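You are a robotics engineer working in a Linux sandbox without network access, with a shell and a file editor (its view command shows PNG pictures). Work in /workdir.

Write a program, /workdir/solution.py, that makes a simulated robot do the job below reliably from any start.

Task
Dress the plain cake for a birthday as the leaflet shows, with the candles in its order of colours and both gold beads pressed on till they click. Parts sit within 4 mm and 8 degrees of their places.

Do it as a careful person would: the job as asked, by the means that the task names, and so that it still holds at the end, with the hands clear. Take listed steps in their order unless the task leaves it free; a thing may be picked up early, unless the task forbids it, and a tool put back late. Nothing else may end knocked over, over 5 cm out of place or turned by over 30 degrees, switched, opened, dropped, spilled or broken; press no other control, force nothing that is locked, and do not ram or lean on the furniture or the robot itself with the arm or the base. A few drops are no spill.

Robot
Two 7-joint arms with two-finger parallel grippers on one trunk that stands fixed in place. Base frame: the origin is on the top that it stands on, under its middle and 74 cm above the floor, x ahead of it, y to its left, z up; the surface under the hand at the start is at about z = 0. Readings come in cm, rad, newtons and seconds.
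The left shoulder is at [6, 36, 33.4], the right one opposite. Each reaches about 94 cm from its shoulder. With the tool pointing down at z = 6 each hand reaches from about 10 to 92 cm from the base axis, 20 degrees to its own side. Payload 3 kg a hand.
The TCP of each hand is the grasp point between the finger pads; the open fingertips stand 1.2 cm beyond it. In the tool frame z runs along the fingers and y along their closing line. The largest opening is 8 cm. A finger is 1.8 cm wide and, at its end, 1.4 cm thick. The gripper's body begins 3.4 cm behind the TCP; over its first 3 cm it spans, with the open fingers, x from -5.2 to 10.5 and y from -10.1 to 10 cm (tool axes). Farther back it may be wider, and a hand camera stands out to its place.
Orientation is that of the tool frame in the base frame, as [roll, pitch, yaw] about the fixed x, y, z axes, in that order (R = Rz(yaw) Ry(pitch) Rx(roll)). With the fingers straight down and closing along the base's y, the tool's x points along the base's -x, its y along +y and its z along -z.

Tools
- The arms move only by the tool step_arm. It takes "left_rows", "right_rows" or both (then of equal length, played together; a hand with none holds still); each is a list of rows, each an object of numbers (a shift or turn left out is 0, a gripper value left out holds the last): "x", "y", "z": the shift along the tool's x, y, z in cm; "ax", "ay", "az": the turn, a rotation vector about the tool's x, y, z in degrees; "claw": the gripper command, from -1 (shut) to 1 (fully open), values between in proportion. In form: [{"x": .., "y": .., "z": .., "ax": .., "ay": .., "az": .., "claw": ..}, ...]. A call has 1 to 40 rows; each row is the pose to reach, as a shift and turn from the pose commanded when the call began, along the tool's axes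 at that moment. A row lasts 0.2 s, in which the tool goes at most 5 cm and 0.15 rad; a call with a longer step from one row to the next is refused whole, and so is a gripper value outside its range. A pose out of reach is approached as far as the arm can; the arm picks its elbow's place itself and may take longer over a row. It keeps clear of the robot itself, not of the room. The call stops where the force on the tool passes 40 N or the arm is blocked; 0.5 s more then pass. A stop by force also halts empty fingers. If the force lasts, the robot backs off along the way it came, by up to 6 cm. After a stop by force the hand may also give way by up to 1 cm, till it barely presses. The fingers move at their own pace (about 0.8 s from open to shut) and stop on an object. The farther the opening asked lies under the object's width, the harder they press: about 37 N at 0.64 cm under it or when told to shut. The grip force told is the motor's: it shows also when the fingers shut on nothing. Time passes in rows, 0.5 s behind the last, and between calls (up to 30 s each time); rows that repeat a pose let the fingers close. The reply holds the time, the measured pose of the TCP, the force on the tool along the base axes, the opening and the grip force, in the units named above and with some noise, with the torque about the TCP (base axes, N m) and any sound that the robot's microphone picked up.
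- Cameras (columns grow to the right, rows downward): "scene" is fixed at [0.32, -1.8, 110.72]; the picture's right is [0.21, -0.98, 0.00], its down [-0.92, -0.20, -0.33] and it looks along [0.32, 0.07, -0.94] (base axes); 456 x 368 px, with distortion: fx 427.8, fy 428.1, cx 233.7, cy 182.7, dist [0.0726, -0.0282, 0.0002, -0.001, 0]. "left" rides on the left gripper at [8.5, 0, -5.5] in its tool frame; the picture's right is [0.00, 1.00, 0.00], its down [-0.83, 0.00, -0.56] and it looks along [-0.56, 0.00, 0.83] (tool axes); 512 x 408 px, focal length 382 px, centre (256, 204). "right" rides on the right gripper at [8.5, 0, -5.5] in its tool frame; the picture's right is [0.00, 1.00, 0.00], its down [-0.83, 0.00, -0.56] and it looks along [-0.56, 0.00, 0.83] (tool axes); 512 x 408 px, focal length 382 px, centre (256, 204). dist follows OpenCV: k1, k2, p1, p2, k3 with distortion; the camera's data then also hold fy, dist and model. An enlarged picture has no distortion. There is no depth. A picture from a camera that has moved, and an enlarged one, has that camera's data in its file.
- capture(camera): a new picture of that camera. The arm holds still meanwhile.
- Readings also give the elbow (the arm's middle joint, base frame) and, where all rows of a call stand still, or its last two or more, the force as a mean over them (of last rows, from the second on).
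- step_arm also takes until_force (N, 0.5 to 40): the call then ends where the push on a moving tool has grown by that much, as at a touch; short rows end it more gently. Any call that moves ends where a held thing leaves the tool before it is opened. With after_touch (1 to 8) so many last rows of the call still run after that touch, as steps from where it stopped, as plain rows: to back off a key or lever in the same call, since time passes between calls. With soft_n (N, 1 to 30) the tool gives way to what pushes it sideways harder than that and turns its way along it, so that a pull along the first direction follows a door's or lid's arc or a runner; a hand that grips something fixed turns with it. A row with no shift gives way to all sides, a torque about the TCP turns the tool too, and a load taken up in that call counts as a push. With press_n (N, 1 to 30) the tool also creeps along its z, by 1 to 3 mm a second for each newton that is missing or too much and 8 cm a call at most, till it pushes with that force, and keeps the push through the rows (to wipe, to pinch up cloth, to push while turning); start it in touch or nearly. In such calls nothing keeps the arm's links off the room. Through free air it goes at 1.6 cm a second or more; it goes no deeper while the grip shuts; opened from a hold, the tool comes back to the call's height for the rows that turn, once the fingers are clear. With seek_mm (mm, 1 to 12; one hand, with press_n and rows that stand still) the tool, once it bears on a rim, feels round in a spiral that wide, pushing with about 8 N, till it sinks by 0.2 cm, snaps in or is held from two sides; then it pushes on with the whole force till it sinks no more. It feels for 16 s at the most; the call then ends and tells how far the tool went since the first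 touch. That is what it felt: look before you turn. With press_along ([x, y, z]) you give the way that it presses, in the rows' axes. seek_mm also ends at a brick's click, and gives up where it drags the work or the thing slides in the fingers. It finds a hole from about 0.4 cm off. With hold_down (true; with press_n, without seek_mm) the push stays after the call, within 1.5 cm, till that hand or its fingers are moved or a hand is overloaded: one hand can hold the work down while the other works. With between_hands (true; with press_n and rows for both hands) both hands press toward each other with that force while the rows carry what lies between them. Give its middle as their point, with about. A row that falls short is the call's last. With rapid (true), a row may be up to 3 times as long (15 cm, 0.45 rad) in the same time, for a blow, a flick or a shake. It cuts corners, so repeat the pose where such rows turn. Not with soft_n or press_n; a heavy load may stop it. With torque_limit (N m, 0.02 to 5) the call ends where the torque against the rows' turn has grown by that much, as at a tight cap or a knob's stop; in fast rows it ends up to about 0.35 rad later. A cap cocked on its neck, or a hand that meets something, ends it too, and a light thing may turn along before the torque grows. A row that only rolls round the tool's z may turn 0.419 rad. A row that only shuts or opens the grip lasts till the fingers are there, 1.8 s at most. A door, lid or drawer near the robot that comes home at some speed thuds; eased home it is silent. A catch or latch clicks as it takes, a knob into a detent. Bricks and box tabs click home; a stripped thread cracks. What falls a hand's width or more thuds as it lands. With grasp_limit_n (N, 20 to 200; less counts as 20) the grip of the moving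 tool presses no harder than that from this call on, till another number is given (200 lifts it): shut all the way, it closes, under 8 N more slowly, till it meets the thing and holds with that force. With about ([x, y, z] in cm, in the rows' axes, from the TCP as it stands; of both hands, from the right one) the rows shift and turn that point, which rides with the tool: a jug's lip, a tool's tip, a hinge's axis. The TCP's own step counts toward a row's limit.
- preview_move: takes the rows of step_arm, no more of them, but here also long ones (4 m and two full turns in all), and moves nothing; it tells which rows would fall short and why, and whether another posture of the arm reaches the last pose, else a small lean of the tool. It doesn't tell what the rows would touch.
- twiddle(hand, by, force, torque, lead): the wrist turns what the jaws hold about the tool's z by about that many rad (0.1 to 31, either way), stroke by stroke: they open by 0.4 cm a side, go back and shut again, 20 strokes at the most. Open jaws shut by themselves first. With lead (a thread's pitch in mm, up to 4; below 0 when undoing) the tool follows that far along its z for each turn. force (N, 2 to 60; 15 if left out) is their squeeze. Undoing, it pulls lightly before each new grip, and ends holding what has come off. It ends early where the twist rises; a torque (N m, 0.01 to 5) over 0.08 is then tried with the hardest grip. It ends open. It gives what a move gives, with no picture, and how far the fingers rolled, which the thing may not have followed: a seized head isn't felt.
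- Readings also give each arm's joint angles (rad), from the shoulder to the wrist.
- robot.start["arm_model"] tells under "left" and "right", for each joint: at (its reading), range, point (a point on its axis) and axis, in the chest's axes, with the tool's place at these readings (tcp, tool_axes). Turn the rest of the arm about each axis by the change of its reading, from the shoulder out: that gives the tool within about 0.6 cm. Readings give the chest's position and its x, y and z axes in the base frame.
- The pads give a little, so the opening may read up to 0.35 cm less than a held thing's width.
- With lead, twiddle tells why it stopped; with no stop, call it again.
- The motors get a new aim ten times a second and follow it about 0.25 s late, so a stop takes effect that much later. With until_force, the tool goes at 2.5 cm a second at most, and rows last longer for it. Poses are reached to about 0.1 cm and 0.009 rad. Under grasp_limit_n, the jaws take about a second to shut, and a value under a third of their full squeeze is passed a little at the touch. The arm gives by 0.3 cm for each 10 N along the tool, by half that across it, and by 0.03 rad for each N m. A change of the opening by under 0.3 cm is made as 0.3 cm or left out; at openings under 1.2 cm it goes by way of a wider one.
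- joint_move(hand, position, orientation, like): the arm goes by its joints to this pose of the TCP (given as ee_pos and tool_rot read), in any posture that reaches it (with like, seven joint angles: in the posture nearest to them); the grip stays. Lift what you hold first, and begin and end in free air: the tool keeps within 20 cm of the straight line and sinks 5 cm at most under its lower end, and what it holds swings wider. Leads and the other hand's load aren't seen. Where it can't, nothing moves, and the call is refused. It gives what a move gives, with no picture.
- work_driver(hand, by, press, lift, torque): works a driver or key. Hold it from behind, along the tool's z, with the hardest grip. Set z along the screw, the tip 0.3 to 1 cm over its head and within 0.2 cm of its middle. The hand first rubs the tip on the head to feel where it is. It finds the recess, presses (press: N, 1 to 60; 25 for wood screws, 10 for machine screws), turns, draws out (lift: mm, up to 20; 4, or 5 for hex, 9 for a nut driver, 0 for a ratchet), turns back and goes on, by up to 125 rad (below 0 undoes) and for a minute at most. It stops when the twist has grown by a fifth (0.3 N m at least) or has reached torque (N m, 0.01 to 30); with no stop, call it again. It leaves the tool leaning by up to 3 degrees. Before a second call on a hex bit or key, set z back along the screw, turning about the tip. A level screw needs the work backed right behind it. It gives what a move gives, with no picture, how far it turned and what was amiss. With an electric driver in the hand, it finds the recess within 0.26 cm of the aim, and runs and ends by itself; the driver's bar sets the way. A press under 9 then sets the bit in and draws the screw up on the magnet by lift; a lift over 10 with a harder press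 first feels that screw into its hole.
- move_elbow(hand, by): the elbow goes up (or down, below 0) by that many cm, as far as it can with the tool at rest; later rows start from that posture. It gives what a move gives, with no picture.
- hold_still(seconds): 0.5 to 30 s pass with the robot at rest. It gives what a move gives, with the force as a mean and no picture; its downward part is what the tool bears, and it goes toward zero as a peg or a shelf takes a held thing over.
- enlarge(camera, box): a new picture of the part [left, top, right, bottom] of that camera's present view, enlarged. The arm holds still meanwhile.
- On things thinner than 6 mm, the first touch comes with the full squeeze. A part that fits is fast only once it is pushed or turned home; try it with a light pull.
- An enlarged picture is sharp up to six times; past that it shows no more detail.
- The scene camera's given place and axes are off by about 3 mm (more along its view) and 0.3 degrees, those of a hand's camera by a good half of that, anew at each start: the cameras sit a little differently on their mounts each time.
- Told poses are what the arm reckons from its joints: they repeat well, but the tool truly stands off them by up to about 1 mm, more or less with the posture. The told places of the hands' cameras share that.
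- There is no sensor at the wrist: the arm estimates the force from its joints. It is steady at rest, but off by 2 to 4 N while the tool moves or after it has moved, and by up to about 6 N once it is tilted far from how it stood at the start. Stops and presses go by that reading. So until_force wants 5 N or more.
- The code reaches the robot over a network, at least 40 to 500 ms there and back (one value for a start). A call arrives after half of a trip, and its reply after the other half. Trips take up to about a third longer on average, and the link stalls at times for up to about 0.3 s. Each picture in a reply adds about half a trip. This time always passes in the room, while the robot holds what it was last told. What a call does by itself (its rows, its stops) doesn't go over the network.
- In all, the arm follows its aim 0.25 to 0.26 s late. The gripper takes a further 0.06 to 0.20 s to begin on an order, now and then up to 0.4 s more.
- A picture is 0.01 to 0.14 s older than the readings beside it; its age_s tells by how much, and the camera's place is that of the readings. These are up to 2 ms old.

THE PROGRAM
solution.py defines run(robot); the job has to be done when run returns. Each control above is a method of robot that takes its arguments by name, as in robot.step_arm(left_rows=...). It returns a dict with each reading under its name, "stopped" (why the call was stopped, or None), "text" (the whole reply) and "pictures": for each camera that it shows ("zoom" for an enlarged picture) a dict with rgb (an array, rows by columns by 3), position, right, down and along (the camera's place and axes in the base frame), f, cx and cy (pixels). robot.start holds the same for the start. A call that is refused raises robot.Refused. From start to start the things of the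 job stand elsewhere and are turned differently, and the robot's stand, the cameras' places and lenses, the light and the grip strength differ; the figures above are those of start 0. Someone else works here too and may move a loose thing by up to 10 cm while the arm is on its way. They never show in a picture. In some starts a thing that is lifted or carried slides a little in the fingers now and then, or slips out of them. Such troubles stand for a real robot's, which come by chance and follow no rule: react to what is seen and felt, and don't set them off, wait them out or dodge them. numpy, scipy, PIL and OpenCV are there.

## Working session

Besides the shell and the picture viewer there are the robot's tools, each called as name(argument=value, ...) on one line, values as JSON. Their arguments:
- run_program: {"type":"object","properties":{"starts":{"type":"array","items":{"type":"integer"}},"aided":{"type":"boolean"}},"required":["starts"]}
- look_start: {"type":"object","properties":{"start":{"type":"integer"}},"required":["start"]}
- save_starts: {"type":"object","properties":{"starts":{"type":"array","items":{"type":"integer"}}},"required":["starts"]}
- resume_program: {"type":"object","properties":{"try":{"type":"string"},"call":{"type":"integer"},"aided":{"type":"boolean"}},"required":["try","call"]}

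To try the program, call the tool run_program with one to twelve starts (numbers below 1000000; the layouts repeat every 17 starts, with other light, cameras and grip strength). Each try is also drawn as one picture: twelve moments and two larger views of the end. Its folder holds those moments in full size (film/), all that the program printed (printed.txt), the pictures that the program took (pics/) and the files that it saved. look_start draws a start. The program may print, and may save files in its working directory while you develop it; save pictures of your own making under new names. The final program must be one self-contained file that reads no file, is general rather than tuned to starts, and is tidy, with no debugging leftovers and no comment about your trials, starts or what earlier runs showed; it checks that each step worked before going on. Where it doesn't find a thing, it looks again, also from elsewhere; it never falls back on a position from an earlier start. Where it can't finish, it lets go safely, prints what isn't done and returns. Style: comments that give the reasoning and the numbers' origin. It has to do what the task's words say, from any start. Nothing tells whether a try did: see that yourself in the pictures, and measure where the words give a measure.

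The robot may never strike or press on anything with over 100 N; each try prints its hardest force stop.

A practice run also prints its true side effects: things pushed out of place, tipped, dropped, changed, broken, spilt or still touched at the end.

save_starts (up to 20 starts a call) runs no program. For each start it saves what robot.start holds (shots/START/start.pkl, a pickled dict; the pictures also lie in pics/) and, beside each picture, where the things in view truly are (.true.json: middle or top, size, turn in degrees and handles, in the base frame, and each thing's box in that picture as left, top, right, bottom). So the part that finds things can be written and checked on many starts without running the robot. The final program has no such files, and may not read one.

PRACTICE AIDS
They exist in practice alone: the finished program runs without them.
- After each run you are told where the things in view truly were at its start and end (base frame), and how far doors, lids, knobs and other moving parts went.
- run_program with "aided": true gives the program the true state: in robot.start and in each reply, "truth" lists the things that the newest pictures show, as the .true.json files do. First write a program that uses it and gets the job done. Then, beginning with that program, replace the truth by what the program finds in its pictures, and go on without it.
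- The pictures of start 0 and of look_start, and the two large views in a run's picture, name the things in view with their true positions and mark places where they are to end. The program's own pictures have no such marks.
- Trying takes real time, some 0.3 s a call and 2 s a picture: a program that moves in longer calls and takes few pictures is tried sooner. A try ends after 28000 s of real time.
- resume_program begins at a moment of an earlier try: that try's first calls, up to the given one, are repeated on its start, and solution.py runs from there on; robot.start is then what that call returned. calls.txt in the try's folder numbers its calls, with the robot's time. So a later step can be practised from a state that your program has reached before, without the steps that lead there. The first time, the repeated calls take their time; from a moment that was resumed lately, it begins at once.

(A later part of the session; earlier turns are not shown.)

```bash
cd /workdir; sed -n 274,324p src/p8_job.py; cat src/p5_arm.py
```

```text
    def pick(self, part, place):
        if not part.racked:
            self.study(part)
        if place.holds(self.scene, part):
            place.part, part.place = part, place
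            return
        if part.clicked:
            raise Trouble('it is fast on a pole that is out of place')
        kind = part.kind
        part.origin = part.estimate.T
        part.crowded = elbow_room(self.scene.world(part), part.estimate.centre[None])[0] < 7
        planner = Planner(self.scene, part, place.goal(self.scene), self.shunned)
        # A part that is hemmed in gets a rough grip only at the second time of asking; its neighbours may go first.
        plan = planner.picking() or (part.failures > 1 and not part.racked and planner.rough_picking())
        if not plan:
            raise Trouble(f'there is no way to take the {kind.name}')
        side, grip, stance = plan
        arm = self.arms[side]
        self.shunned.append((side, stance.tool))
        self.travel(arm, stance.joints)
        arm.open_to(grip.opening)
        try:
            for above, stray in ((stance.rise, NUDGED), (0, None)):
                view, screens = arm.picture(apply(part.estimate.T, kind.shape.box), 1), self.scene.screens(part)
                # From some heights a finger hides a small part; that picture then tells nothing.
                if part.estimate.in_view(view, screens)[3].sum() > 2 and not part.follow(view, screens, stray):
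                    if part.racked:
                        self.lose(part, part.estimate.centre)
                    raise Trouble(f'the {kind.name} has moved')
                target = aim(stance.tool, kind, part.estimate.T, grip.held)
                # Hard by a shoulder, a slightly shallower grip is better than one that the robot refuses.
                lack = SNUG + 0.02 - room_to_shoulders(hand_points(target, grip.opening))
                target = shifted(target, outward(target) * np.clip(lack, 0, 0.2))
                self.keep_to_plan(arm, target, stance, grip.opening, part)
                arm.reach(shifted(target, EZ * above))
            arm.shut_on(part, grip)
            part.racked = False
            self.scene.parts.remove(part)
        except TROUBLES:
            arm.open_to(grip.opening)
            raise
        finally:
            arm.withdraw(stance)
        self.check_load(arm)

    def keep_to_plan(self, arm, target, stance, opening, part=None):
        """A corrected pose may differ a little from the planned one, as long as the hand still has room."""
        shift = norm(target[:3, 3] - stance.tool[:3, 3])
        twist = Rotation.from_matrix(target[:3, :3].T @ stance.tool[:3, :3]).magnitude()
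        tips, rest = self.scene.world(part).hand_room(shifted(target, EZ * 0.15)[None], opening, 1)[:, 0]
        if shift > 1 or twist > 12 * DEG or tips <= 0 or rest < -0.05:
# ---------------------------------------------------------------- one arm

# Edges of the fully open finger on the +y side that its camera sees, in the tool frame.
FINGER_EDGES = [np.array(chain) for chain in (
    [(0.73, 5.48, 1.05), (0.73, 5.01, 1.05), (0.58, 4, 1.14), (0.26, 4, 1.16)],
    [(-0.2, 4, 1.16), (-0.52, 4.01, 1.16), (-0.72, 4, 1.05), (-0.87, 4, 0.82), (-0.89, 4, 0.5)],
    [(-0.88, 4, 0.05), (-0.88, 4.01, -0.59)],
    [(0.87, 4.94, 0.81), (0.88, 4.94, -0.57)],
    [(0.88, 5.42, 0.78), (0.87, 5.44, -0.34)])]
FINGERS = Shape((0, 0, 0), 0.06, 0.08, chains=FINGER_EDGES + [chain * (1, -1, 1) for chain in FINGER_EDGES])


class Arm:
    """One arm with its gripper and camera."""

    def __init__(self, robot, side):
        self.robot, self.side = robot, side
        self.part = self.grip = self.held = None     # what it carries, how, and its estimate in the tool frame
        self.setbacks = 0                            # steps that have failed in this grip
        self.down = EZ                               # which way was down, in the tool frame, as the fingers shut
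        self.clicks = 0                              # how many have been heard during its calls
        self.mount, self.finger_views = MOUNT, []
        self.read(robot.start)
        self.plain = self.view_of(robot.start['pictures'][side])
        self.calibrate(self.plain)

    def read(self, reply):
        def reading(name):
            return np.array(reply[f'{self.side}_{name}'], float)
        self.tool = pose(reading('ee_pos'), Rotation.from_euler('xyz', reading('tool_rot')).as_matrix())
        self.joints, self.force, self.opening = map(reading, ('joint angles', 'wrist_force', 'gripper_width'))
        return reply

    def call(self, control, **arguments):
        try:
            reply = control(**arguments)
        except self.robot.Refused as refusal:
            raise Trouble(f'the {self.side} arm refused: {refusal}') from refusal
        self.clicks += bool(re.search(r'heard.*(snap|click)', reply['text']))
        return self.read(reply)

    def rest(self):
        return self.call(self.robot.hold_still, seconds=0.5)

    def joint_move(self, joints):
        """Returns the reply, or None if the robot refuses."""
        tool = forward(self.side, joints)[0]
        # At a pitch of 90 degrees scipy warns that roll and yaw are not unique; any such pair will do.
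        with contextlib.suppress(Trouble), warnings.catch_warnings():
            warnings.simplefilter('ignore')
            return self.call(self.robot.joint_move, hand=self.side, like=joints.tolist(), position=tool[:3, 3].tolist(),
                             orientation=Rotation.from_matrix(tool[:3, :3]).as_euler('xyz').tolist())
        return None

    def swing(self, joints):
        """To these joint angles, through free air. A way that is refused as a whole is tried in halves."""
        start, reply = self.joints, self.joint_move(joints)
        if reply is None and apart(self.side, start, joints) > 12:
            self.swing((start + joints) / 2)
            return self.swing(joints)
        # Rows may come closer to the robot itself than a move by the joints, but the arm then picks its own posture.
        reply = reply or self.glide(forward(self.side, joints)[0], guard=12)
        if 'left the tool' in (reply['stopped'] or ''):
            raise Trouble(f'the {self.side} hand has lost hold')
        if reply['stopped']:
            joints = self.joints
            self.joint_move(start)
        if reply['stopped'] or apart(self.side, self.joints, joints) > 4:
            raise Blocked(self.side, joints)

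    def is_at(self, tool):
        return norm(apply(self.tool - tool, 8 * np.eye(3)), axis=1).max() < 0.8

    def glide(self, target, step=2.0, guard=None):
        """Straight to a pose, step cm a row, stopping at guard N. Returns the reply.

        The rows count from the commanded pose but are worked out from the measured one, so the arm's lag cancels.
        """
        change = inverse(self.tool) @ target
        move = np.concatenate([change[:3, 3], Rotation.from_matrix(change[:3, :3]).as_rotvec() / DEG])
        count = int(np.clip(np.ceil(max(norm(move[:3]) / step, norm(move[3:]) / 4)), 1, 39))
        rows = [dict(zip(('x', 'y', 'z', 'ax', 'ay', 'az'), (move * min(i / count, 1)).tolist()))
                for i in range(1, count + 2)]
        limit = {'until_force': guard} if guard else {}
        return self.call(self.robot.step_arm, **{f'{self.side}_rows': rows}, **limit)

    def reach(self, target, step=2.0, guard=10):
        """The same, where nothing should be in the way."""
        reply = self.glide(target, step, guard)
        if reply['stopped'] or norm(self.tool[:3, 3] - target[:3, 3]) > 0.3:
            raise Trouble(f'the {self.side} hand fell short')

    def rise(self, height):
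        self.glide(shifted(self.tool, EZ * height), 1.0)

    def withdraw(self, stance):
        """Back to free air by the planned way, from wherever on that way the hand is."""
        below = stance.tool[2, 3] + stance.rise - self.tool[2, 3]
        if below > 0:
            self.rise(below)
        self.glide(shifted(self.tool, stance.away * max(1 + min(below, 0) / (stance.away[2] + 1e-9), 0)))

    def open_to(self, opening):
        if abs(opening - self.opening) > 0.15:
            self.call(self.robot.step_arm, **{f'{self.side}_rows': [{'claw': float(opening) / 4 - 1}] * 2})

    def shut_on(self, part, grip):
        """Shuts the fingers and tells by their opening whether they hold the part as planned."""
        self.call(self.robot.step_arm, **{f'{self.side}_rows': [{'claw': -1.0}] * 3}, grasp_limit_n=part.kind.squeeze)
        if grip.rough:
            grip = grip._replace(held=part.kind.centred(grip.held), width=max(self.opening, 0.5))
        # The pads give, so the opening may read up to 0.35 cm less than the part's width.
        if not -min(0.35, grip.width / 2) < self.opening - grip.width < 0.25:
            raise Trouble(f'the fingers did not close on the {part.kind.name} as planned')
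        # The pads leave it free only to shift between them and to turn about their closing line.
        self.part, self.grip, self.setbacks, self.down = part, grip, 0, -self.tool[2, :3]
        self.held = Estimate.about(part.kind.shape, grip.held, (0.06, 0.02, 0.06),
                                   np.array([0.5, part.kind.swivel, 0.5]) * DEG, PADS)

    def slides(self):
        """Guesses at how the part may have slid: by its weight at the pick or now, or pushed back; and swivelled."""
        held, swivel = self.held, self.part.kind.swivel * DEG
        for down, far, step in itertools.product((self.down, -self.tool[2, :3]), (-0.7, 0, 0.7, 1.4), range(-4, 5)):
            way = down * (1, 0, 1)
            T = pose(PADS + way * far, turn_y(3.3 * step * swivel)) @ shifted(held.T, -PADS)
            guess = Estimate.about(held.shape, T, (0.08, 0.02, 0.08), (0.5 * DEG, 1.7 * swivel, 0.5 * DEG), PADS)
            guess.spread = np.column_stack([guess.spread, np.append(0.3 * way, np.zeros(3))])
            yield guess.loosened(0.005).favoured(-0.2 * abs(far) - 0.05 * abs(step))

    def let_go(self, opening):
        """Opens the fingers and returns the part, placed where it was."""
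        part, self.part = self.part, None
        part.estimate = self.held.moved(self.tool)
        self.open_to(opening)
        return part

    def has_lost(self):
        return self.part is not None and self.opening < self.grip.width / 2

    def load_balls(self):
        return moved_balls(self.held.T, self.part.kind.balls) if self.part else np.zeros((0, 4))

    def body(self):
        """The arm as something in the other arm's way."""
        balls = np.vstack([forward(self.side, self.joints)[1], moved_balls(self.tool, self.load_balls())])
        return hand_world(self.tool, self.opening) + World(balls=balls)

    def screen(self):
        return Shape((0, 0, -5), 1, 1, [Block(*box) for box in hand_boxes(self.opening)[:8]]), self.tool

    def view_of(self, picture):
        axes = Rotation.from_matrix(np.column_stack([picture[k] for k in ('right', 'down', 'along')])).as_matrix()
        # The camera's told place is a steadier reading of the tool's than ee_pos.
        self.tool = pose(picture['position'], axes) @ inverse(MOUNT)
        return View(picture['rgb'], self.tool @ self.mount, picture['f'], (picture['cx'] - 0.5, picture['cy'] - 0.5),
                    [self.screen()])

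    def outlook(self):
        """The camera as it stands now, for working out what it would show."""
        return View(self.plain.rgb, self.tool @ self.mount, self.plain.f, self.plain.middle)

    def picture(self, points=None, margin=0.0):
        """A new view; enlarged round the points, with that margin in cm, where this gains detail."""
        if points is not None:
            plain = self.outlook()
            pixels, border = plain.project(points), margin * plain.pixels_per_cm(np.mean(points, 0))
            low, high = (np.clip(p, 0, plain.size) for p in (pixels.min(0) - border, pixels.max(0) + border))
            size = plain.size * max(((high - low) / plain.size).max(), 1 / 5)
            if size[0] < 0.8 * plain.size[0]:
                low = np.clip((low + high - size) / 2, 0, plain.size - size)
                box = np.round([*low, *(low + size)]).astype(int).tolist()
                return self.view_of(self.robot.enlarge(camera=self.side, box=box)['pictures']['zoom'])
        return self.view_of(self.robot.capture(camera=self.side)['pictures'][self.side])

    def calibrate(self, view):
        """Finds how the camera sits on its mount from the open fingers in this and earlier plain views."""
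        if self.opening < 7.9 or len(self.finger_views) >= 4:
            return
        own = View(view.rgb, MOUNT, view.f, view.middle)
        # The camera may sit 6 mm off its told place, more than the edges are apart, so many guesses are tried.
        guesses = [Estimate.about(FINGERS, pose((x, 0, z)), 0.15, 0.25 * DEG)
                   for x, z in itertools.product(np.linspace(-0.6, 0.6, 5), repeat=2)]
        fit = max(best_fits(guesses, own, len(guesses)), key=lambda fit: fit.support)
        # Laid on the wrong edges, the model gets a support of about a half.
        if fit.support > 0.64:
            self.finger_views.append(own)
            self.mount = inverse(Estimate.about(FINGERS, fit.T, 0.15, 0.25 * DEG).fitted(self.finger_views).T) @ MOUNT
```

```bash
cd /workdir; cat src/p4_parts.py
```

```text
# ---------------------------------------------------------------- the things of the job
# All sizes are measured from the things. Each has z up and its origin under its middle, as it is to stand.

# Colours as (log red / green, log green / blue), which light and shade leave nearly unchanged.
TINTS = {'white': (0, 0), 'gold': (0.25, 0.9), 'pink': (0.45, -0.15), 'teal': (-0.45, 0.03), 'wood': (0.13, 0.21),
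         'red': (0.85, 0.07), 'yellow': (0.16, 0.97), 'green': (-0.75, 0.55), 'blue': (-0.57, -0.54),
         'purple': (0.31, -0.65)}
CANDLE_COLOURS = ('red', 'yellow', 'green', 'blue', 'purple')


def cake_top(solids=()):
    """The pink rings round the cake's holes, and what stands on it."""
    rings = [((*hole, 7.52), radius) for hole in POLE_HOLES + HOLDER_HOLES for radius in (0.83, 0.52)]
    return Shape((0, 0, CAKE_TOP), 0.08, 0.15, solids, circles=rings)


def rectangle(x0, x1, y0, y1, z):
    return [(x0, y0, z), (x1, y0, z), (x1, y1, z), (x0, y1, z), (x0, y0, z)]


POLE_PROFILE = [
    (0, 0, 0, 0), (0.1, 0, 0.5, 0), (0.3, 0.6, 0, 0), (0.3, 2.3, 0.3, 0), (0.75, 2.3, 0.6, 0), (0.75, 2.6, 0.6, 0),
    (0.3, 2.6, 0.3, 0), (0.3, 9.5, 0.3, 0), (0.65, 9.5, 0.6, 0), (0.65, 10.8, 0.6, 0), (0.3, 10.8, 0.3, 0),
    (0.3, 14.88, 0.3, 0), (0.18, 15, 0.5, 0), (0, 15, 0, 0)]
SLEEVE_PROFILE = [(0.36, 0, 1, 0), (0.65, 0, 0.7, 0), (0.65, 3, 0.7, 0), (0.36, 3, 1, 0), (0.36, 0, 1, 0)]
# On both faces of the banner's web: its two long edges, and both edges of the printed frame but for the corners.
BANNER_LINES = [line for y in (-0.15, 0.15) for side in (-1, 1) for line in (
    *([(-x, y, 1.5 + side * z), (x, y, 1.5 + side * z)] for x, z in ((5.35, 1.5), (4.9, 1.295), (4.9, 1.195))),
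    *([(side * x, y, 0.5), (side * x, y, 2.5)] for x in (5.22, 5.12)))]
# How much of the height of "HAPPY BIRTHDAY" is white, in tenths, at each millimetre from left to right.
BANNER_INK = np.array(list(
    '0599479925986994399656439975652378962000059968964994699699624996249956993799599638977972378852000'), float)
BEAD_PROFILE = [
    (0, 0.9, 0, 0), (0.33, 0.9, 0, 0), (0.33, 0, 2, 0), (0.6, 0, 0, 0), (0.815, 0.25, 0, 0), (0.855, 0.77, 0, 0),
    (0.845, 1.19, 0, 0), (0.62, 1.56, 0, 0), (0.2, 1.7, 0, 0), (0, 1.71, 0, 0)]
HOLDER_PROFILE = [
    (0, 0, 0, 0), (0.075, 0, 0.5, 0), (0.24, 0.55, 0, 0), (0.24, 2.11, 0.4, 0), (0.93, 2.11, 0, 0.03),
    (1.03, 2.11, 0.6, 0.03), (1.03, 2.41, 0.6, 0.03), (0.93, 2.41, 0, 0), (0.82, 2.41, 0.4, 0), (0.82, 3.7, 0.7, 0),
    (0.52, 3.7, 1, 0), (0.52, 2.41, 0, 0), (0, 2.41, 0, 0)]
CANDLE_PROFILE = [
    (0, 0, 0, 0), (0.4, 0, 0.5, 0), (0.48, 0.16, 0, 0.03), (0.465, 6.5, 0, 0.02), (0.12, 7.23, 0.3, 0),
    (0.05, 7.23, 0, 0), (0.05, 7.83, 0.5, 0), (0, 7.83, 0, 0)]

# The cake's y points from the arc of holders to the banner. The holders' holes run from left to right.
CAKE_TOP = 7.5
POLE_HOLES = [(-6, 3.6), (6, 3.6)]
HOLDER_HOLES = [(6.2 * np.sin(a * DEG), -6.2 * np.cos(a * DEG)) for a in (-74, -37, 0, 37, 74)]
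CAKE_BULK = Shape((0, 0, 3.75), 1, 1, [Lathe([(0, 0, 0, 0), (9.2, 0, 0, 0), (9.2, 7.5, 0, 0), (0, 7.5, 0, 0)])])
# The piped rosettes round its rim.
RIM_RADIUS = 8.55
ROSETTES = np.array([(RIM_RADIUS * np.cos(a), RIM_RADIUS * np.sin(a), 7.7, 0.7) for a in np.arange(0, 360, 5) * DEG])

# The blue tray with the tea towel is no part of the job, but parts may lie hard by it.
TRAY_HALF, TRAY_TOP, TOWEL_TOP = np.array([8.45, 7.5]), 4.0, 4.8
TRAY = Shape((0, 0, TRAY_TOP), 0.2, 0.3, [Block((*-TRAY_HALF + 0.3, 0), (*TRAY_HALF - 0.3, TRAY_TOP))], rough=0.05,
             chains=[[(*(TRAY_HALF - inset) * (x, y), TRAY_TOP) for inset in insets] for x, y in ((1, 1), (-1, -1))
                     for insets in ([(0, 1), (0, 2 * TRAY_HALF[1] - 1)], [(1, 0), (2 * TRAY_HALF[0] - 1, 0)])])

# The leaflet's sheet, from the middle of its lower edge: A3, with the frames of eight panels, leaning back.
LEAFLET = Shape((0, 15, 0), 0.3, 0.5, rough=0.04, chains=[
    rectangle(-21, 21, 0, 29.7, 0), rectangle(-20, 20, 0.75, 26.75, 0), [(-20, 13.7, 0), (20, 13.7, 0)],
    *([(x, 0.75, 0), (x, 26.75, 0)] for x in (-10, 0, 10))])
LEAFLET_LEAN = 60 * DEG
# The middles of the five candles, from left to right, in its picture of the finished cake.
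DRAWN_CANDLES = np.array([(2.64, 7.9, 0), (3.16, 6.9, 0), (4.4, 6.5, 0), (5.92, 6.5, 0), (7.12, 7.1, 0)])


class Grip(NamedTuple):
    """A way to hold a part, or a stack of them."""
    held: np.ndarray        # the part's pose in the tool frame
    width: np.ndarray       # the opening that the part leaves
    opening: np.ndarray     # the opening to come and go with
    cost: np.ndarray
    rough: np.ndarray       # whether the part may shift as the fingers shut, so that it can only be laid down again

    def at(self, index):
        return Grip(*(field[index] for field in self))


def side_grips(half_thickness, low, high):
    """Grips across a part, between two heights of it, with its axis at any angle in the plane of the pads.

    The pads have to lie on a good length of that stretch, and keep 1.5 mm off anything thicker beside it.
    """
    middle = (low + high) / 2
    half = float(half_thickness(0.0, middle))
    plane = np.stack(np.meshgrid(np.arange(-3, 3.01, 0.1), np.arange(-4, 4, 0.05)), -1).reshape(-1, 2)
    bulges = plane[half_thickness(plane[:, 0], plane[:, 1] + middle) > half + 0.03]
    stretch = np.outer(np.arange(low, high, 0.04) - middle, (0, 1))
    offsets = np.stack(np.meshgrid(np.arange(-9, 10) * 0.1, np.arange(-3, 19) * 0.1), -1).reshape(-1, 1, 2)
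    for angle in np.arange(0, 360, 10) * DEG:
        R = turn_y(angle)[::2, ::2]
        near, line = bulges @ R.T + offsets, stretch @ R.T + offsets
        fouled = ((np.abs(near[..., 0]) < PAD_HIGH[0] + 0.15) & (near[..., 1] < PAD_HIGH[1] + 0.15)).any(1)
        inset = np.minimum(line - PAD_LOW, PAD_HIGH - line).min(2)
        length, inset = 0.04 * (inset > 0.1).sum(1), inset.max(1)
        costs = 0.6 / np.clip(length, 0.1, 1.6) + 0.2 / np.clip(inset, 0.1, 0.8) + 0.05 * np.abs(offsets[:, 0, 0])
        costs[fouled | (length < 0.45) | (inset < 0.3)] = np.inf
        # The best offset, and ever shallower ones for where the table or a neighbour stops the fingertips early.
        outward = offsets[:, 0] @ np.array([(-0.7, 0.7), (0, 1), (0.5, 0.87)]).T
        for best in {np.argmin(costs - weight * way) for way in outward.T for weight in (0, 0.4, 1.2, 5)}:
            if np.isfinite(costs[best]):
                x, z = offsets[best, 0]
                yield Grip(pose((x, 0, z), turn_y(angle)) @ pose(-EZ * middle), 2 * half,
                           2 * half + 1.1, costs[best], False)


def lathe_skin(lathe):
    """Points on the surface, 3 mm apart along the profile."""
    profile = np.stack([lathe.r, lathe.z], 1)
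    r, z = np.vstack([along_line(a, b, 0.3)[1:] for a, b in zip(profile, profile[1:])]).T
    return apply(pose(lathe.at, turn_z(np.arange(12) * np.pi / 6)), np.stack([r, 0 * r, z], 1)).reshape(-1, 3)


def lathe_balls(lathe):
    heights = along_line(lathe.low[2], lathe.high[2], 0.4)
    radii = lathe.radius_at(heights[:, None] + np.linspace(-0.2, 0.2, 9)).max(1)
    heights = np.clip(heights, lathe.low[2] + 0.7 * radii, lathe.high[2] - 0.7 * radii)
    return np.column_stack([np.outer(heights, EZ) + lathe.at, radii])


class Kind:
    """A sort of round part.

    rests       the tilts (degrees) at which it stays put when loose, the handiest first
    leans       the tilts at which it may be propped against something
    stretches   the (lowest, highest) heights to grip it at
    entry       how deep it goes into or over what takes it
    slide       how far short of home it is let go
    squeeze     the grip's force in N
    showy       the places, from its centre, that may catch the eye
    swivel      how many degrees it is expected to turn between the pads
    """
    spins = pose(rotation=turn_z(np.arange(0, 360, 10) * DEG))
    round = True

    def __init__(self, name, colours, shape, rests, leans, stretches, entry, slide=0.08, squeeze=25, showy=(),
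                 swivel=3):
        self.name, self.colours, self.shape, self.stretches = name, colours, shape, stretches
        self.rests, self.leans, self.entry, self.slide = rests, leans, entry, slide
        self.squeeze, self.swivel = squeeze, swivel
        self.showy = np.array([(0, 0, 0), *showy], float)
        self.balls, self.skin = self.make_hull()
        # Gleams and blur move the outline of so small a thing by a tenth of a millimetre or so.
        shape.size_doubt = 0.02

    def make_hull(self):
        return lathe_balls(self.shape.solids[0]), lathe_skin(self.shape.solids[0])

    def make_grips(self):
        def half_thickness(aside, height):
            return np.sqrt(np.maximum(self.shape.solids[0].radius_at(height) ** 2 - aside ** 2, 0))
        return [grip for stretch in self.stretches for grip in side_grips(half_thickness, *stretch)]

    def grips(self):
        """All grips in which the part keeps off the gripper's body."""
        grips = Grip(*map(np.array, zip(*self.make_grips())))
        room = room_to_hand(apply(grips.held, self.balls[:, :3]), 0, HAND[2:]) - self.balls[:, 3]
        return grips.at(room.min(1) > 0.2)

    def between_pads(self, held, margins=(0,)):
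        """The least and the greatest y, of a part held so, between pads that are widened by each of the margins."""
        x, y, z = np.moveaxis(apply(held.astype(np.float32), self.skin.astype(np.float32)), -1, 0)
        beyond = np.maximum(np.abs(x) - PAD_HIGH[0], z - PAD_HIGH[1])
        return np.array([[np.where(beyond < margin, y, 9).min(-1) for margin in margins],
                         [np.where(beyond < margin, y, -9).max(-1) for margin in margins]])

    def centred(self, held):
        """Where the fingers push a part to as they shut."""
        return shifted(held, -EY * np.mean(self.between_pads(held)))

    def rough_grips(self, T, traits):
        """Grips for a part in a tight spot: leaning, askew or off the fingers' middle. An unsafe one costs inf.

        A row of traits, each from -1 to 1, sets the tool's three angles, a point on the part and its place in the pads.
        """
        yaw, pitch, roll, along, x, y, z = traits.T
        R = tool_rotation(3.5 * yaw, (48 * pitch - 8) * DEG) @ turn(np.outer(30 * DEG * roll ** 3, EX))
        cores, offsets = self.cores(), np.stack([0.6 * x, 2.7 * y ** 3, 0.5 + 0.42 * z], 1)
        cores = cores[((along + 1) / 2.001 * len(cores)).astype(int)]
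        held = pose(offsets, np.swapaxes(R, 1, 2)) @ pose(-apply(T, cores)) @ T
        (low, high), (inner_low, inner_high), outer = self.between_pads(held, (0, -0.25, 0.25)).swapaxes(0, 1)
        # The hand comes straight down, so the pads also pass what lies above them.
        above = self.between_pads(shifted(held, -R[:, 2] * 0.8), (0.25,))[:, 0]
        opening = 2 * np.maximum(-np.minimum(outer[0], above[0]), np.maximum(outer[1], above[1])) + 0.7
        # The fingers best shut across the part's axis or along it. Touched slantwise by a pad's edge, it shoots out.
        skew = (np.pi / 4 - np.abs(angle_between(held[:, :3, 2] * np.sign(held[:, 1, 2:3]), EY) - np.pi / 4))
        skew *= self is not BEAD
        on_edge = (high - low) - (inner_high - inner_low) > np.where(skew < 25 * DEG, 0.3, 0.05)
        cost = 0.5 * (high - low) + np.abs(low + high) + np.abs(roll) ** 3 + 4 * skew + norm(offsets[:, ::2], axis=1)
        cost[on_edge | (opening > 7.9) | (high - low > 4)] = np.inf
        return Grip(held, high - low, np.maximum(opening, 1.3), cost, np.ones(len(held), bool))

    def cores(self):
        """Points on the axis, one of which a rough grip has to enclose."""
        return np.outer(np.sort(np.linspace(*np.transpose(self.stretches), 9)[1:-1], None), EZ)

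    def resting(self, place, azimuth, tilt):
        return self.standing_on(place, turn_z(azimuth) @ (turn_y(tilt) if self.round else turn(EX * tilt)))

    def heading(self, T):
        """The azimuth with which resting() comes nearest to this pose."""
        return np.arctan2(*T[1::-1, 2 if self.round else 0])

    def standing_on(self, place, R):
        """The pose, turned so, with its centre over a place and its lowest point on it."""
        return pose(place - R @ self.shape.centre * (1, 1, 0) - EZ * (self.skin @ R[2]).min(), R)

    def squared(self, T):
        """A round part's pose, spun about its axis so that its y is level."""
        if not self.round:
            return T
        return pose(T[:3, 3], turn_z(np.arctan2(T[1, 2], T[0, 2])) @ turn_y(angle_between(T[:3, 2], EZ)))


class BannerKind(Kind):
    """Two sleeves, 12 cm apart along x, and a web between them."""
    spins = pose(rotation=turn_z(np.array([0, np.pi])))
    round = False

    def make_hull(self):
        sleeves = self.shape.solids[:2]
        web = np.array([(x, 0, z, 0.25) for x in np.linspace(-5, 5, 15) for z in (0.3, 1.5, 2.7)])
        faces = [(x, y, z) for x in np.linspace(-5.3, 5.3, 22) for y in (-0.15, 0.15) for z in np.linspace(0, 3, 6)]
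        return np.vstack([*map(lathe_balls, sleeves), web]), np.vstack([*map(lathe_skin, sleeves), faces])

    def cores(self):
        return np.array([(x, 0, z) for x in (-6, 6) for z in (0.8, 1.5, 2.2)], float)

    def make_grips(self):
        def half_thickness(aside, height):
            return 0.15 + 0 * (aside + height)
        upright = [grip for stretch in self.stretches for grip in side_grips(half_thickness, *stretch)
                   if abs(grip.held[2, 2]) > 0.7]
        grips = [grip._replace(held=grip.held @ pose(EX * x), cost=grip.cost + 0.2 * abs(x))
                 for grip in upright for x in (0, 2.5, -2.5)]
        # Lying flat, it is taken by a sleeve's ends: the web would buckle if squeezed edge to edge.
        for x, lean, tilt, depth in itertools.product((-6.3, 6.3), range(0, 360, 15), (-90, 90), (0.5, 0.7, 0.85)):
            held = pose(EZ * depth, turn_y(lean * DEG) @ turn(EX * tilt * DEG)) @ pose((-x, 0, -1.5))
            grips.append(Grip(held, 3, 4, 1 + depth, False))
        return grips


POLE = Kind('pole', ['gold'], Shape((0, 0, 7.5), 0.08, 0.2, [Lathe(POLE_PROFILE)]),
            rests=[90], leans=[0, 80, 100], stretches=[(11.8, 14.8), (5, 8)], entry=2.3,
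            showy=[(0, 0, 2.65), (0, 0, -5)])
BANNER = BannerKind('banner', ['pink'], Shape(
    (0, 0, 1.5), 0.1, 0.2, [Lathe(SLEEVE_PROFILE, (x, 0, 0)) for x in (-6, 6)] + [
        Block((-5.4, -0.15, 0), (5.4, 0.15, 3))], chains=BANNER_LINES),
    rests=[0, 90], leans=[15, 75], stretches=[(1.3, 2.9), (0.1, 1.7)], entry=4.2, slide=0.3, showy=[(6, 0, 0)])
# The squeeze has to pass the 25 N that a push fit may take on to the bead. Gripped so hard it hardly turns, and it is
# so round that a picture would not tell.
BEAD = Kind('bead', ['gold'], Shape((0, 0, 0.85), 0.04, 0.08, [Lathe(BEAD_PROFILE)]),
            rests=[0, 88, 124, 180], leans=[], stretches=[(0.3, 1.2)], entry=0.85, slide=0, squeeze=37, swivel=0.3)
# A holder is let go early, so that the fingertips stay above the rosettes.
HOLDER = Kind('holder', ['white'], Shape((0, 0, 1.85), 0.07, 0.12, [Lathe(HOLDER_PROFILE)]),
              rests=[100, 180], leans=[0, 25, 50, 75, 125, 150], stretches=[(2.45, 3.7), (0.55, 2.1)], entry=2.11,
              slide=0.6)
CANDLE = Kind('candle', CANDLE_COLOURS, Shape((0, 0, 3.6), 0.1, 0.15, [Lathe(CANDLE_PROFILE)]),
              rests=[90], leans=[0, 70, 110], stretches=[(4, 6.4), (0.3, 2.7)], entry=1.3)


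class Board:
    """One of the two boards that the parts come on: its racks (their middles in y) and what stands in them."""
    PLATE = (-12.5, -12, 0), (12.5, 12, 0.8)

    def __init__(self, racks, kind, slots, holes=(), pegs=()):
        self.kind, self.slots = kind, np.array(slots, float)
        self.racks = [((-11, y - 1.5, 0.8), (11, y + 1.5, 3.2)) for y in racks]
        self.pegs = np.reshape([(x, y, z, 0.35) for x, y in pegs for z in np.linspace(1, 3, 6)], (-1, 4))
        blocks = [Block(*rack) for rack in self.racks]
        outlines = [rectangle(low[0], high[0], low[1], high[1], high[2]) for low, high in [self.PLATE] + self.racks]
        self.shape = Shape((0, 0, 0.8), 0.25, 0.4, blocks, outlines, [((x, y, 3.2), 0.33) for x, y in holes])


BOARDS = (Board([7], POLE, [(x, 7, 0.9) for x in (-5, 5)], pegs=[(-6, -1), (6, -1)]),
          Board([4, -6], CANDLE, [(4.4 * k, 4, 0.8) for k in range(-2, 3)], [(4.4 * k, -6) for k in range(-2, 3)]))
```

```bash
cd /workdir; cat src/p7_plan.py
```

```text
# ---------------------------------------------------------------- planning

# The joint angles at which an idle arm waits: the hand 41 cm high on its own side, clear of the boards and of the
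# other arm. The first joint turns the shoulder's bulge away from the table's middle, where the other hand may pass.
PARKED = np.array([0.8, -0.6, -1.0, 2.1, -0.45, 2.0, 0.2])
CHANCE = np.random.default_rng(0)
AIR = 2.5       # the room that a hand needs where a move by the joints begins or ends


def cheapest(costs, count=None):
    """The indices of the finite costs, the lowest first."""
    return zip(*np.unravel_index(np.argsort(costs, None)[:np.isfinite(costs).sum()][:count], costs.shape))


def best_posture(side, tool, world, room):
    """The cheapest posture for a tool pose in which the arm keeps that much room, or None."""
    q, cost = postures(side, tool, 150)
    q = q[np.argsort(cost)[:np.isfinite(cost).sum()]][::2]
    q = q[world.allows(side, q)]
    if len(q):
        rooms = world.ball_room(forward(side, q)[1], room + 2)
        for wanted in (room + 2, room + 1, room):
            if rooms.max() >= wanted - 0.01:
                return q[np.argmax(rooms >= wanted - 0.01)]
    return None


def followed(side, tools, joints):
    """The posture in which an arm ends that goes through these nearby tool poses, or None if it has to jump."""
    for tool in tools[np.linspace(0, len(tools) - 1, 4).astype(int)[1:]]:
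        before, joints = joints, posture_near(side, tool, joints)
        if joints is None or np.abs(joints - before).max() > 0.3:
            return None
    return joints


def body_at(side, joints, opening):
    tool, balls = forward(side, joints)
    return hand_world(tool, opening) + World(balls=balls)


PARKED_BODY = {side: body_at(side, PARKED, 8) for side in SHOULDER}


class Router:
    """Finds joint angles to pass through on the way to a goal, by growing a tree of free moves from each end."""

    def __init__(self, arm, goal, world):
        self.arm, self.world, self.ends = arm, world, np.array([arm.joints, goal])
        self.bar_radii = np.minimum(0.7 * world.off_barred(arm.side, self.ends).min(0), 0.6)
        self.end_places, self.end_rooms = self.rooms(self.ends)

    def rooms(self, joints):
        tools, balls = forward(self.arm.side, joints)
        balls = np.concatenate([balls, moved_balls(tools, self.arm.load_balls())], 1)
        room = np.minimum(self.world.hand_room(tools, self.arm.opening, 4).min(0), self.world.ball_room(balls, 4))
        barred = (self.world.off_barred(self.arm.side, joints) < self.bar_radii).any(1)
        return tools[:, :3, 3], np.where(barred, -1, room)

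    def reached(self, a, b, wanted):
        """The posture farthest along from a to b that one joint move gets to with the wanted room, or None."""
        steps = along_line(a, b, 0.05)
        places, room = self.rooms(steps)
        # Near both ends of the whole way it is enough to keep most of the room that is there.
        least = (np.minimum(0.6 * self.end_rooms, self.end_rooms - 0.1)
                 + 0.15 * norm(places[:, None] - self.end_places, axis=2)).min(1)
        count = np.argmin(np.append(room >= np.minimum(least, wanted), False))
        while count > 5 or count == len(steps):
            # joint_move takes no way that strays 20 cm from the straight line or sinks 5 cm under its lower end.
            way = places[:count]
            if (norm(way - np.linspace(way[0], way[-1], count), axis=1).max() < 17
                    and way[:, 2].min() > way[[0, -1], 2].min() - 4):
                return steps[count - 1]
            count = count * 2 // 3
        return None

    def aims(self, count):
        """Postures to grow toward: the other end, both ends raised, the parked one, then any near the straight way."""
        side = self.arm.side
        yield self.ends[1]
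        for height in (12, 24):
            for end in self.ends[::-1]:
                raised = posture_near(side, shifted(forward(side, end)[0], EZ * height), end)
                yield PARKED if raised is None or np.abs(raised - end).max() > 1 else raised
        yield from [PARKED] * 2
        share = np.clip(CHANCE.uniform(-0.3, 1.3, (4 * count, 1)), 0, 1)
        q = self.ends[0] + share * np.diff(self.ends, axis=0) + CHANCE.normal(0, 0.5, (4 * count, 7))
        q = np.clip(q, LOWEST + 0.15, HIGHEST - 0.15)
        yield from q[self.rooms(q)[1] > 3.9][:count]

    def stops(self):
        for wanted, count in ((3.5, 40), (2, 150)):
            trees = [[[end]] for end in self.ends]      # each entry is a way from that end

            def grown(tree, toward):
                way = min(tree, key=lambda way: norm(way[-1] - toward))
                joints = self.reached(way[-1], toward, wanted)
                if joints is not None:
                    tree.append(way + [joints])
                return joints

            for i, toward in enumerate(self.aims(count)):
                new = grown(trees[i % 2], toward)
                if new is not None and np.array_equal(grown(trees[1 - i % 2], new), new):
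                    return self.shortened(trees[0][-1] + trees[1][-1][-2::-1], wanted)
        raise Trouble(f'the {self.arm.side} arm has no free way')

    def shortened(self, way, wanted):
        if len(way) == 1:
            return []
        i = next((i for i in range(len(way) - 1, 1, -1)
                  if np.array_equal(self.reached(way[0], way[i], wanted), way[i])), 1)
        return [way[i]] + self.shortened(way[i:], wanted)


def viewpoint(arms, world, target, distance, slants, facing=None):
    """The arm and its joint angles for a clear look at a target from about that far and slant (degrees off upright).

    facing is the azimuth, seen from the target, that the camera should best be at.
    """
    yaw, slant, far = (a.ravel() for a in np.meshgrid(np.arange(0, 360, 15) * DEG, np.array(slants) * DEG,
                                                      distance + np.array([0, 6, 14])))
    tools = pose(rotation=tool_rotation(yaw, slant - CAMERA_LEAN))
    tools = shifted(tools, target - apply(tools @ MOUNT, EZ * far[:, None, None])[:, 0])
    common = 0.1 * (far - distance) + 2 * np.abs(slant - slants[0] * DEG)
    common += np.where(world.hand_room(tools, 8, 4).min(0) > 3, 0, np.inf)
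    if facing is not None:
        common += 1 + np.cos(yaw - facing)
    costs = np.array([common + posture_costs(arm.side, tools) + 0.2 * angle_between(tools[:, :3, 1], arm.tool[:3, 1])
                      + 0.02 * norm(target - SHOULDER[arm.side]) for arm in arms])
    for a, i in cheapest(costs):
        both = world + PARKED_BODY[OTHER[arms[a].side]]
        # An overview is worth having even if something stands in its middle.
        clear = distance > 40 or both.in_sight(apply(tools[i], MOUNT[:3, 3]), target, 4)
        if clear and both.hand_room(tools[i][None], 8, 4).min() > 3:
            joints = best_posture(arms[a].side, tools[i], both, 2)
            if joints is not None:
                return arms[a], joints
    raise Trouble('no place to look from')


def aim(tool, kind, T, held):
    """The tool pose nearest to this one in which a part, held so, is at pose T but for its spin."""
    M = T[:3, :3].T @ tool[:3, :3] @ held[:3, :3]
    spin = np.arctan2(M[1, 0] - M[0, 1], M[0, 0] + M[1, 1])
    return T @ pose(rotation=turn_z(spin if kind.round else np.pi * round(spin / np.pi))) @ inverse(held)


class Stance(NamedTuple):
    """Where a hand takes or leaves a part. It comes from a posture in free air, and straight down the last bit."""
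    tool: np.ndarray
    rise: float             # the height of that last bit
    away: np.ndarray        # the shift from its top to free air
    joints: np.ndarray


class Stances:
    """The tool poses for a part: a row for each grip (or each pose of the part) and a column for each spin.

    Costs are worked out for all at once from the hand's room and the arm's posture. The whole arm and the way up
    are checked only for a pose that is about to be chosen.
    """

    def __init__(self, world, kind, T, grips, rise, shunned=(), rows=True):
        self.world, self.kind, self.rise = world, kind, rise
        spins = kind.spins[:1] if np.all(grips.rough) else kind.spins
        self.tools = (T[..., None, :, :] @ spins @ inverse(grips.held)[..., None, :, :]).reshape(-1, len(spins), 4, 4)
        self.held = np.broadcast_to(grips.held, (len(self.tools), 4, 4))
        self.openings, self.widths = (np.broadcast_to(a, len(self.tools)) for a in (grips.opening, grips.width))
        room = np.zeros((2, *self.tools.shape[:2]))
        free = np.broadcast_to(np.reshape(rows, (-1, 1)), room.shape[1:])
        room[:, free] = world.hand_room(self.tools[free], self.openings[np.nonzero(free)[0]], 2)
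        free = room.min(0) > SNUG
        self.costs = {side: np.full(free.shape, np.inf) for side in SHOULDER}
        for side, costs in self.costs.items() if free.any() else ():
            costs[free] = (0.12 / room[0, free] + 0.4 / room[1, free] + posture_costs(side, self.tools[free])
                           + 0.02 * norm(self.tools[free][:, :3, 3] - SHOULDER[side], axis=1))
        # What has gone wrong before is tried again only for want of anything else.
        for side, tool in shunned:
            near = norm(self.tools[..., :3, 3] - tool[:3, 3], axis=-1) < 1.5
            for costs in self.costs.values():
                costs += near & (np.abs(self.tools[..., :3, 1] @ tool[:3, 1]) > 0.92)
            self.costs[side] += near & (norm(self.tools[..., :3, :3] - tool[:3, :3], axis=-2) < 0.4).all(-1)

    def best(self, side, row=None):
        """The cheapest stance that stands the full check, in one row or in all; or None."""
        costs = self.costs[side] if row is None else self.costs[side][row:row + 1]
        for _ in range(40):
            i, spin = np.unravel_index(np.argmin(costs), costs.shape)
            if np.isinf(costs[i, spin]):
                break
            stance = self.checked(side, i + (row or 0), spin)
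            if stance:
                return stance
            # Poses turned much the same way are likely to fail as well, so others are tried before them.
            tools = self.tools if row is None else self.tools[row:row + 1]
            costs += 0.3 * (norm(tools[..., :3, :3] - tools[i, spin, :3, :3], axis=(-2, -1)) < 0.3)
            costs[i, spin] = np.inf
        costs[:] = np.inf
        return None

    def checked(self, side, row, spin):
        tool, opening = self.tools[row, spin], self.openings[row]
        world = self.world + PARKED_BODY[OTHER[side]]
        shutting = np.linspace(opening, self.widths[row], 5)
        if self.world.hand_room(np.array([tool] * len(shutting)), shutting, 1).min() < 0.03:
            return None
        low = best_posture(side, tool, world, 0.5)
        if low is None:
            return None
        skin = apply(tool @ self.held[row], self.kind.skin)
        heights = np.concatenate([np.arange(0, 5, 0.5), np.arange(5, 20)])
        out = outward(tool)
        # Close to a shoulder there is no room overhead and the arm cannot fold any further, so it rises outward.
        # By the wall or the leaflet it has to rise inward, and between a shoulder and the mast, forward.
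        for more, aside in ((0, 0 * out), (0, out), (1, out), (1, 2.5 * out), (0, -0.6 * out), (3, 0.6 * EX),
                            (4, 0.3 * out)):
            rise = self.rise + more
            beyond = np.maximum(heights - rise, 0)
            away = np.outer(beyond, EZ + aside)
            tools = pose(away + np.outer(heights - beyond, EZ)) @ tool
            balls = moved_balls(tools @ self.held[row], self.kind.balls)
            room, load_room = world.hand_room(tools, opening, 3).min(0), world.ball_room(balls, 3)
            own_room = room_to_hand(apply(inverse(tools), skin), opening).min(1)
            top = np.argmax((np.min([room, load_room, own_room], 0) > AIR) & (heights >= max(5, rise)))
            if not top or min(room[:top].min(), own_room[:top].min()) < 0.1:
                continue
            if aside.any() and load_room[:top][beyond[:top] > 0].min(initial=1) < 0.3:
                continue
            joints = followed(side, tools[:top + 1], low)
            if joints is not None and world.allows(side, joints) and world.ball_room(forward(side, joints)[1], 3) > 1:
                return Stance(tool, rise, away[top], joints)
        return None


def sight_costs(kind, held, spare=1):
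    """How ill the hand's camera would see a part, held so, meet its place; inf if that is out of the picture.

    A grip is chosen with something to spare, since the part will not sit in it quite as planned.
    """
    costs = np.zeros(len(held))
    feet = np.array([(0, 0, 0)] if kind.round else [(-6, 0, 0), (6, 0, 0)])
    for below in (0.3, 4):
        seen = apply(inverse(MOUNT) @ held, feet - EZ * below)
        costs[(np.abs(seen[..., :2]) > (1.02 - 0.05 * spare) * HALF_VIEW * seen[..., 2:]).any((1, 2))] = np.inf
    # Holes are best seen from some 40 degrees off upright; a pole's top shows from any side.
    slant = angle_between(apply(inverse(held), MOUNT[:3, 3]) - feet.mean(0), EZ)
    if kind is not BEAD:
        costs[np.abs(slant - 45 * DEG) > (36 - 8 * spare) * DEG] = np.inf
    return costs + 0.8 * np.abs(slant - 38 * DEG) + 0.5 * angle_between(held[:, :3, 2], -EZ)


def elbow_room(world, places):
    """How far places are from all that stands higher than a board, up to the 12 cm that a hand can use."""
    points = places * (1, 1, 0) + EZ * 2
    rooms = [prism.distance(points) for prism in world.prisms if prism.high[2] > 1]
    rooms += [norm(points - ball[:3], axis=1) - ball[3] for ball in world.balls]
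    return np.min(rooms, 0, initial=12)


def for_leaving(grips):
    """To let go, the fingers need to open only a little."""
    return grips._replace(opening=np.where(grips.rough, grips.opening, grips.width + 0.7))


class Meeting(NamedTuple):
    """A hand-over: both arms' postures, with the taker BACK cm short of the part, and its grip."""
    giver: np.ndarray
    taker: np.ndarray
    grip: Grip


BACK = 7


class Planner:
    """Finds how a part gets to its goal: straight from hand to place, by way of the other hand, or laid down anew."""
    # What the last two ways cost on top of a grip; a plain placing costs about 3.
    DETOURS = (7, 12)

    def __init__(self, scene, part, goal, shunned):
        self.scene, self.part, self.kind, self.goal, self.shunned = scene, part, part.kind, goal, shunned
        self.world = scene.world(without=part)

    def at_goal(self, grips, rows=True):
        return Stances(self.world, self.kind, shifted(self.goal, EZ * self.kind.slide), for_leaving(grips),
                       self.kind.entry - self.kind.slide + 2, self.shunned, rows)

    def picking(self):
        """The arm, grip and stance to pick the part up with, such that it can go on from there."""
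        grips, T = self.kind.grips, self.scene.grounded(self.part)
        picks = Stances(self.world, self.kind, self.kind.squared(T), grips, 3.5 if self.part.racked else 1.5,
                        self.shunned)
        sight = sight_costs(self.kind, grips.held)
        usable = np.isfinite(sight + np.minimum(*picks.costs.values()).min(1))
        places = self.at_goal(grips, usable)
        sides, ways = list(SHOULDER), (self.placing, self.handing_over, self.laying_down)
        onward = np.array([[places.costs[side].min(1) + sight, *np.outer(self.DETOURS, np.ones(len(sight)))]
                           for side in sides])
        while True:
            picking = np.array([picks.costs[side].min(1) + grips.cost for side in sides])
            totals = picking[:, None] + onward
            s, way, g = np.unravel_index(np.argmin(totals), totals.shape)
            if np.isinf(totals[s, way, g]):
                return None
            stance = picks.best(sides[s], g)
            if stance and picks.costs[sides[s]][g].min() + grips.cost[g] <= picking[s, g]:
                if ways[way](sides[s], grips.at(g)):
                    return sides[s], grips.at(g), stance
                onward[s, way, g] = np.inf

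    def roomy_grips(self, T):
        """Rough grips that leave the hand room. Few do, so 150 are drawn and each is bettered by small changes."""
        def costs(traits):
            grips = self.kind.rough_grips(T, traits.reshape(-1, 7))
            tools = T @ inverse(grips.held)
            room = np.min([self.world.hand_room(tools, gap, 0.3) for gap in (grips.opening, grips.width)], (0, 1))
            return (grips.cost - 25 * room - 75 * np.minimum(room, 0.15)).reshape(traits.shape[:-1])

        def bettered(traits, count, spreads):
            trail = [traits]
            for spread in spreads:
                steps = CHANCE.normal(0, spread, (count, *traits.shape))
                steps *= CHANCE.exponential(1, steps.shape)
                # The room may narrow to a ridge, so every third step goes on the way that the last five went.
                steps[::3] = 0.3 * steps[::3] + (traits - trail[-6:][0]) * CHANCE.random((count // 3, len(traits), 1))
                tries = np.clip(traits + np.append(steps, [0 * traits], 0), -1, 1)
                traits = tries[np.argmin(costs(tries), 0), range(len(traits))]
                trail.append(traits)
            return traits

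        coarse = bettered(CHANCE.uniform(-1, 1, (150, 7)), 9, np.geomspace(0.6, 0.02, 22))
        fine = bettered(coarse[np.argsort(costs(coarse))[:40]], 27, np.geomspace(0.05, 0.01, 14))
        return self.kind.rough_grips(T, np.vstack([coarse, fine]))

    def rough_picking(self):
        """The same for a part that no proper grip can take where it is. It is only carried into the open."""
        T = self.scene.grounded(self.part)
        grips = self.roomy_grips(T)
        picks = Stances(self.world, self.kind, T, grips, 1.5, self.shunned)
        for s, g in cheapest(np.array([picks.costs[side][:, 0] + grips.cost for side in SHOULDER])):
            side, grip = list(SHOULDER)[s], grips.at(g)
            shut = grip._replace(held=self.kind.centred(grip.held))
            # Off the middle, the part is pushed there by one finger, so its way must be level and free.
            pushed = apply(picks.tools[g, 0] @ np.linspace(grip.held, shut.held, 4), self.kind.skin)
            touching = (self.world.room(pushed + EZ * 0.15, 1) <= 0).mean(1)
            stance = touching.max() <= touching[0] + 0.01 and picks.best(side, g)
            if stance and self.laying_down(side, shut):
                return side, grip, stance
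        return None

    def placing(self, side, grip, anyhow=False):
        """A stance at the goal. Unless it has to be done anyhow, only in a grip that lets the camera watch it."""
        if grip.rough or not anyhow and np.isinf(sight_costs(self.kind, grip.held[None], spare=0)[0]):
            return None
        return self.at_goal(grip).best(side)

    def takes(self):
        """The grips from above that a taker may use, and their stances at the goal."""
        grips = self.kind.grips
        grips = grips._replace(cost=grips.cost + sight_costs(self.kind, grips.held))
        grips = grips.at(np.isfinite(grips.cost) & (grips.held[:, 2, 2] < -0.85))
        return grips, self.at_goal(grips)

    def handing_over(self, side, grip):
        if len(self.kind.stretches) < 2 or grip.rough:
            return None
        (takes, places), taker = self.takes, OTHER[side]
        costs = takes.cost + places.costs[taker].min(1)
        rows = np.argsort(costs)[:min(40, np.isfinite(costs).sum())]
        # The giver's hand is thought of as high above the table, so that only the hands are in each other's way.
        giver = pose(EZ * 100)
        tools = giver @ grip.held @ self.kind.spins[::3 if self.kind.round else 1] @ inverse(takes.held[rows])[:, None]
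        hand = hand_world(giver, grip.width) + hand_world(giver, grip.opening)
        room = hand.hand_room(tools.reshape(-1, 4, 4), takes.opening[rows].repeat(tools.shape[1]), 2)
        room = room.reshape(2, *tools.shape[:2])
        totals = np.where(room.min(0) > 0.2, costs[rows, None] + 0.2 / (room[0] + 0.01) + 1 / (room[1] + 0.01), np.inf)
        for i, spin in itertools.islice((at for at in cheapest(totals) if places.best(taker, rows[at[0]])), 30):
            tool, take = tools[i, spin], takes.at(rows[i])
            # The taker comes along its own z and the giver leaves along its own.
            steps = pose(np.outer((0.7, 1.5, 3, 5, BACK), EZ))
            passing = np.concatenate([tool @ inverse(steps), steps @ tool])
            if (hand.hand_room(passing, take.opening, 1).min() > 0.2
                    and hand.in_sight(apply(tool, MOUNT[:3, 3]), tool[:3, 3], 2)):
                joints = self.meeting(side, inverse(giver) @ tool)
                if joints:
                    return Meeting(*joints, take)
        return None

    def meeting(self, side, between):
        """Postures, in the free space over the table's middle, in which the two hands stand so to each other."""
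        turns = Rotation.random(150, random_state=0).as_matrix()
        gives = np.concatenate([pose(place, turns) for place in ((36, 0, 42), (44, 0, 50))])
        takes, back = gives @ between, pose(np.linspace(0 * EZ, -EZ * BACK, 4))
        # Each hand should come from its own side, so that the arms don't cross.
        crossing = np.sign(SHOULDER[side][1]) * (gives[:, 1, 2] - takes[:, 1, 2])
        costs = posture_costs(side, gives) + posture_costs(OTHER[side], takes) + 2 * crossing
        for i, in cheapest(costs, 15):
            giver = best_posture(side, gives[i], self.world, 4)
            if giver is None or self.world.hand_room(np.array([gives[i], takes[i]]), 8, 5).min() < 4:
                continue
            taker = best_posture(OTHER[side], takes[i], self.world + body_at(side, giver, 4), 2.5)
            if taker is None or World(balls=forward(side, giver)[1]).hand_room(takes[i][None], 4, 2).min() < 1:
                continue
            backed = {s: followed(s, tool @ back, q)
                      for s, tool, q in ((side, gives[i], giver), (OTHER[side], takes[i], taker))}
            if all(q is not None and self.world.allows(s, q) and self.world.ball_room(forward(s, q)[1], 4) > 3
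                   for s, q in backed.items()):
                return giver, backed[OTHER[side]]
        return None

    def open_places(self):
        """Level places on the table or a board with the most room round them, well apart."""
        # They keep off the table's ends, and off the shoulders, where the arms are cramped.
        grid = np.array([(x, y, 0) for x in range(19, 52, 3) for y in range(-45, 46, 3)], float)
        grid = grid[np.hypot(grid[:, 0] - 6, np.abs(grid[:, 1]) - 36) > 21]
        grid[:, 2] = np.where(self.world.room_to_prisms(grid + EZ * 0.4, 1) > 0, 0, 0.8)
        round_it = np.array([direction(a, np.pi / 2) for a in np.arange(12) * np.pi / 6]) * (self.kind.shape.reach + 1)
        level = np.abs(self.world.room_to_prisms(grid[:, None] + round_it + EZ * 0.3, 1) - 0.3).max(1) < 0.1
        room = level * elbow_room(self.world, grid)
        places = []
        while len(places) < 5 and room.max() > self.kind.shape.reach + 2:
            places.append(grid[np.argmax(room)])
            room[norm(grid - places[-1], axis=1) < 12] = 0
        return places

    def laying_down(self, side, grip, anyhow=False):
        """A stance to lay the part down at an open place, in a handier rest than it had or out of a tight spot."""
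        tilt = angle_between(self.part.origin[:3, 2], EZ) / DEG
        rank = np.argmin(np.abs(np.array(self.kind.rests) - tilt))
        # If it has to go down anyhow, it is let go as near to lying as the grip allows, so that it tips only a little.
        tilts = self.kind.rests + [65, 45, 25, 0] if anyhow else self.kind.rests[:rank + self.part.crowded]
        rests = [self.kind.resting(np.zeros(3), 0, tilt * DEG) for tilt in tilts]
        # Out of a rough grip it is put down just as it lay.
        as_it_lay = self.kind.standing_on(np.zeros(3), self.part.origin[:3, :3])
        for rest in [as_it_lay] if grip.rough else rests + [as_it_lay] * anyhow:
            turned = pose(EZ * 0.1, turn_z(np.arange(12) * np.pi / 6)) @ rest
            alone = Stances(World(), self.kind, shifted(turned[::4], EX * 40), grip, 1.5)
            for place in self.open_places if np.isfinite(np.minimum(*alone.costs.values())).any() else ():
                poses = shifted(turned, place)
                stance = Stances(self.world, self.kind, poses, for_leaving(grip), 1.5, self.shunned).best(side)
                if stance:
                    return stance
        return None
```

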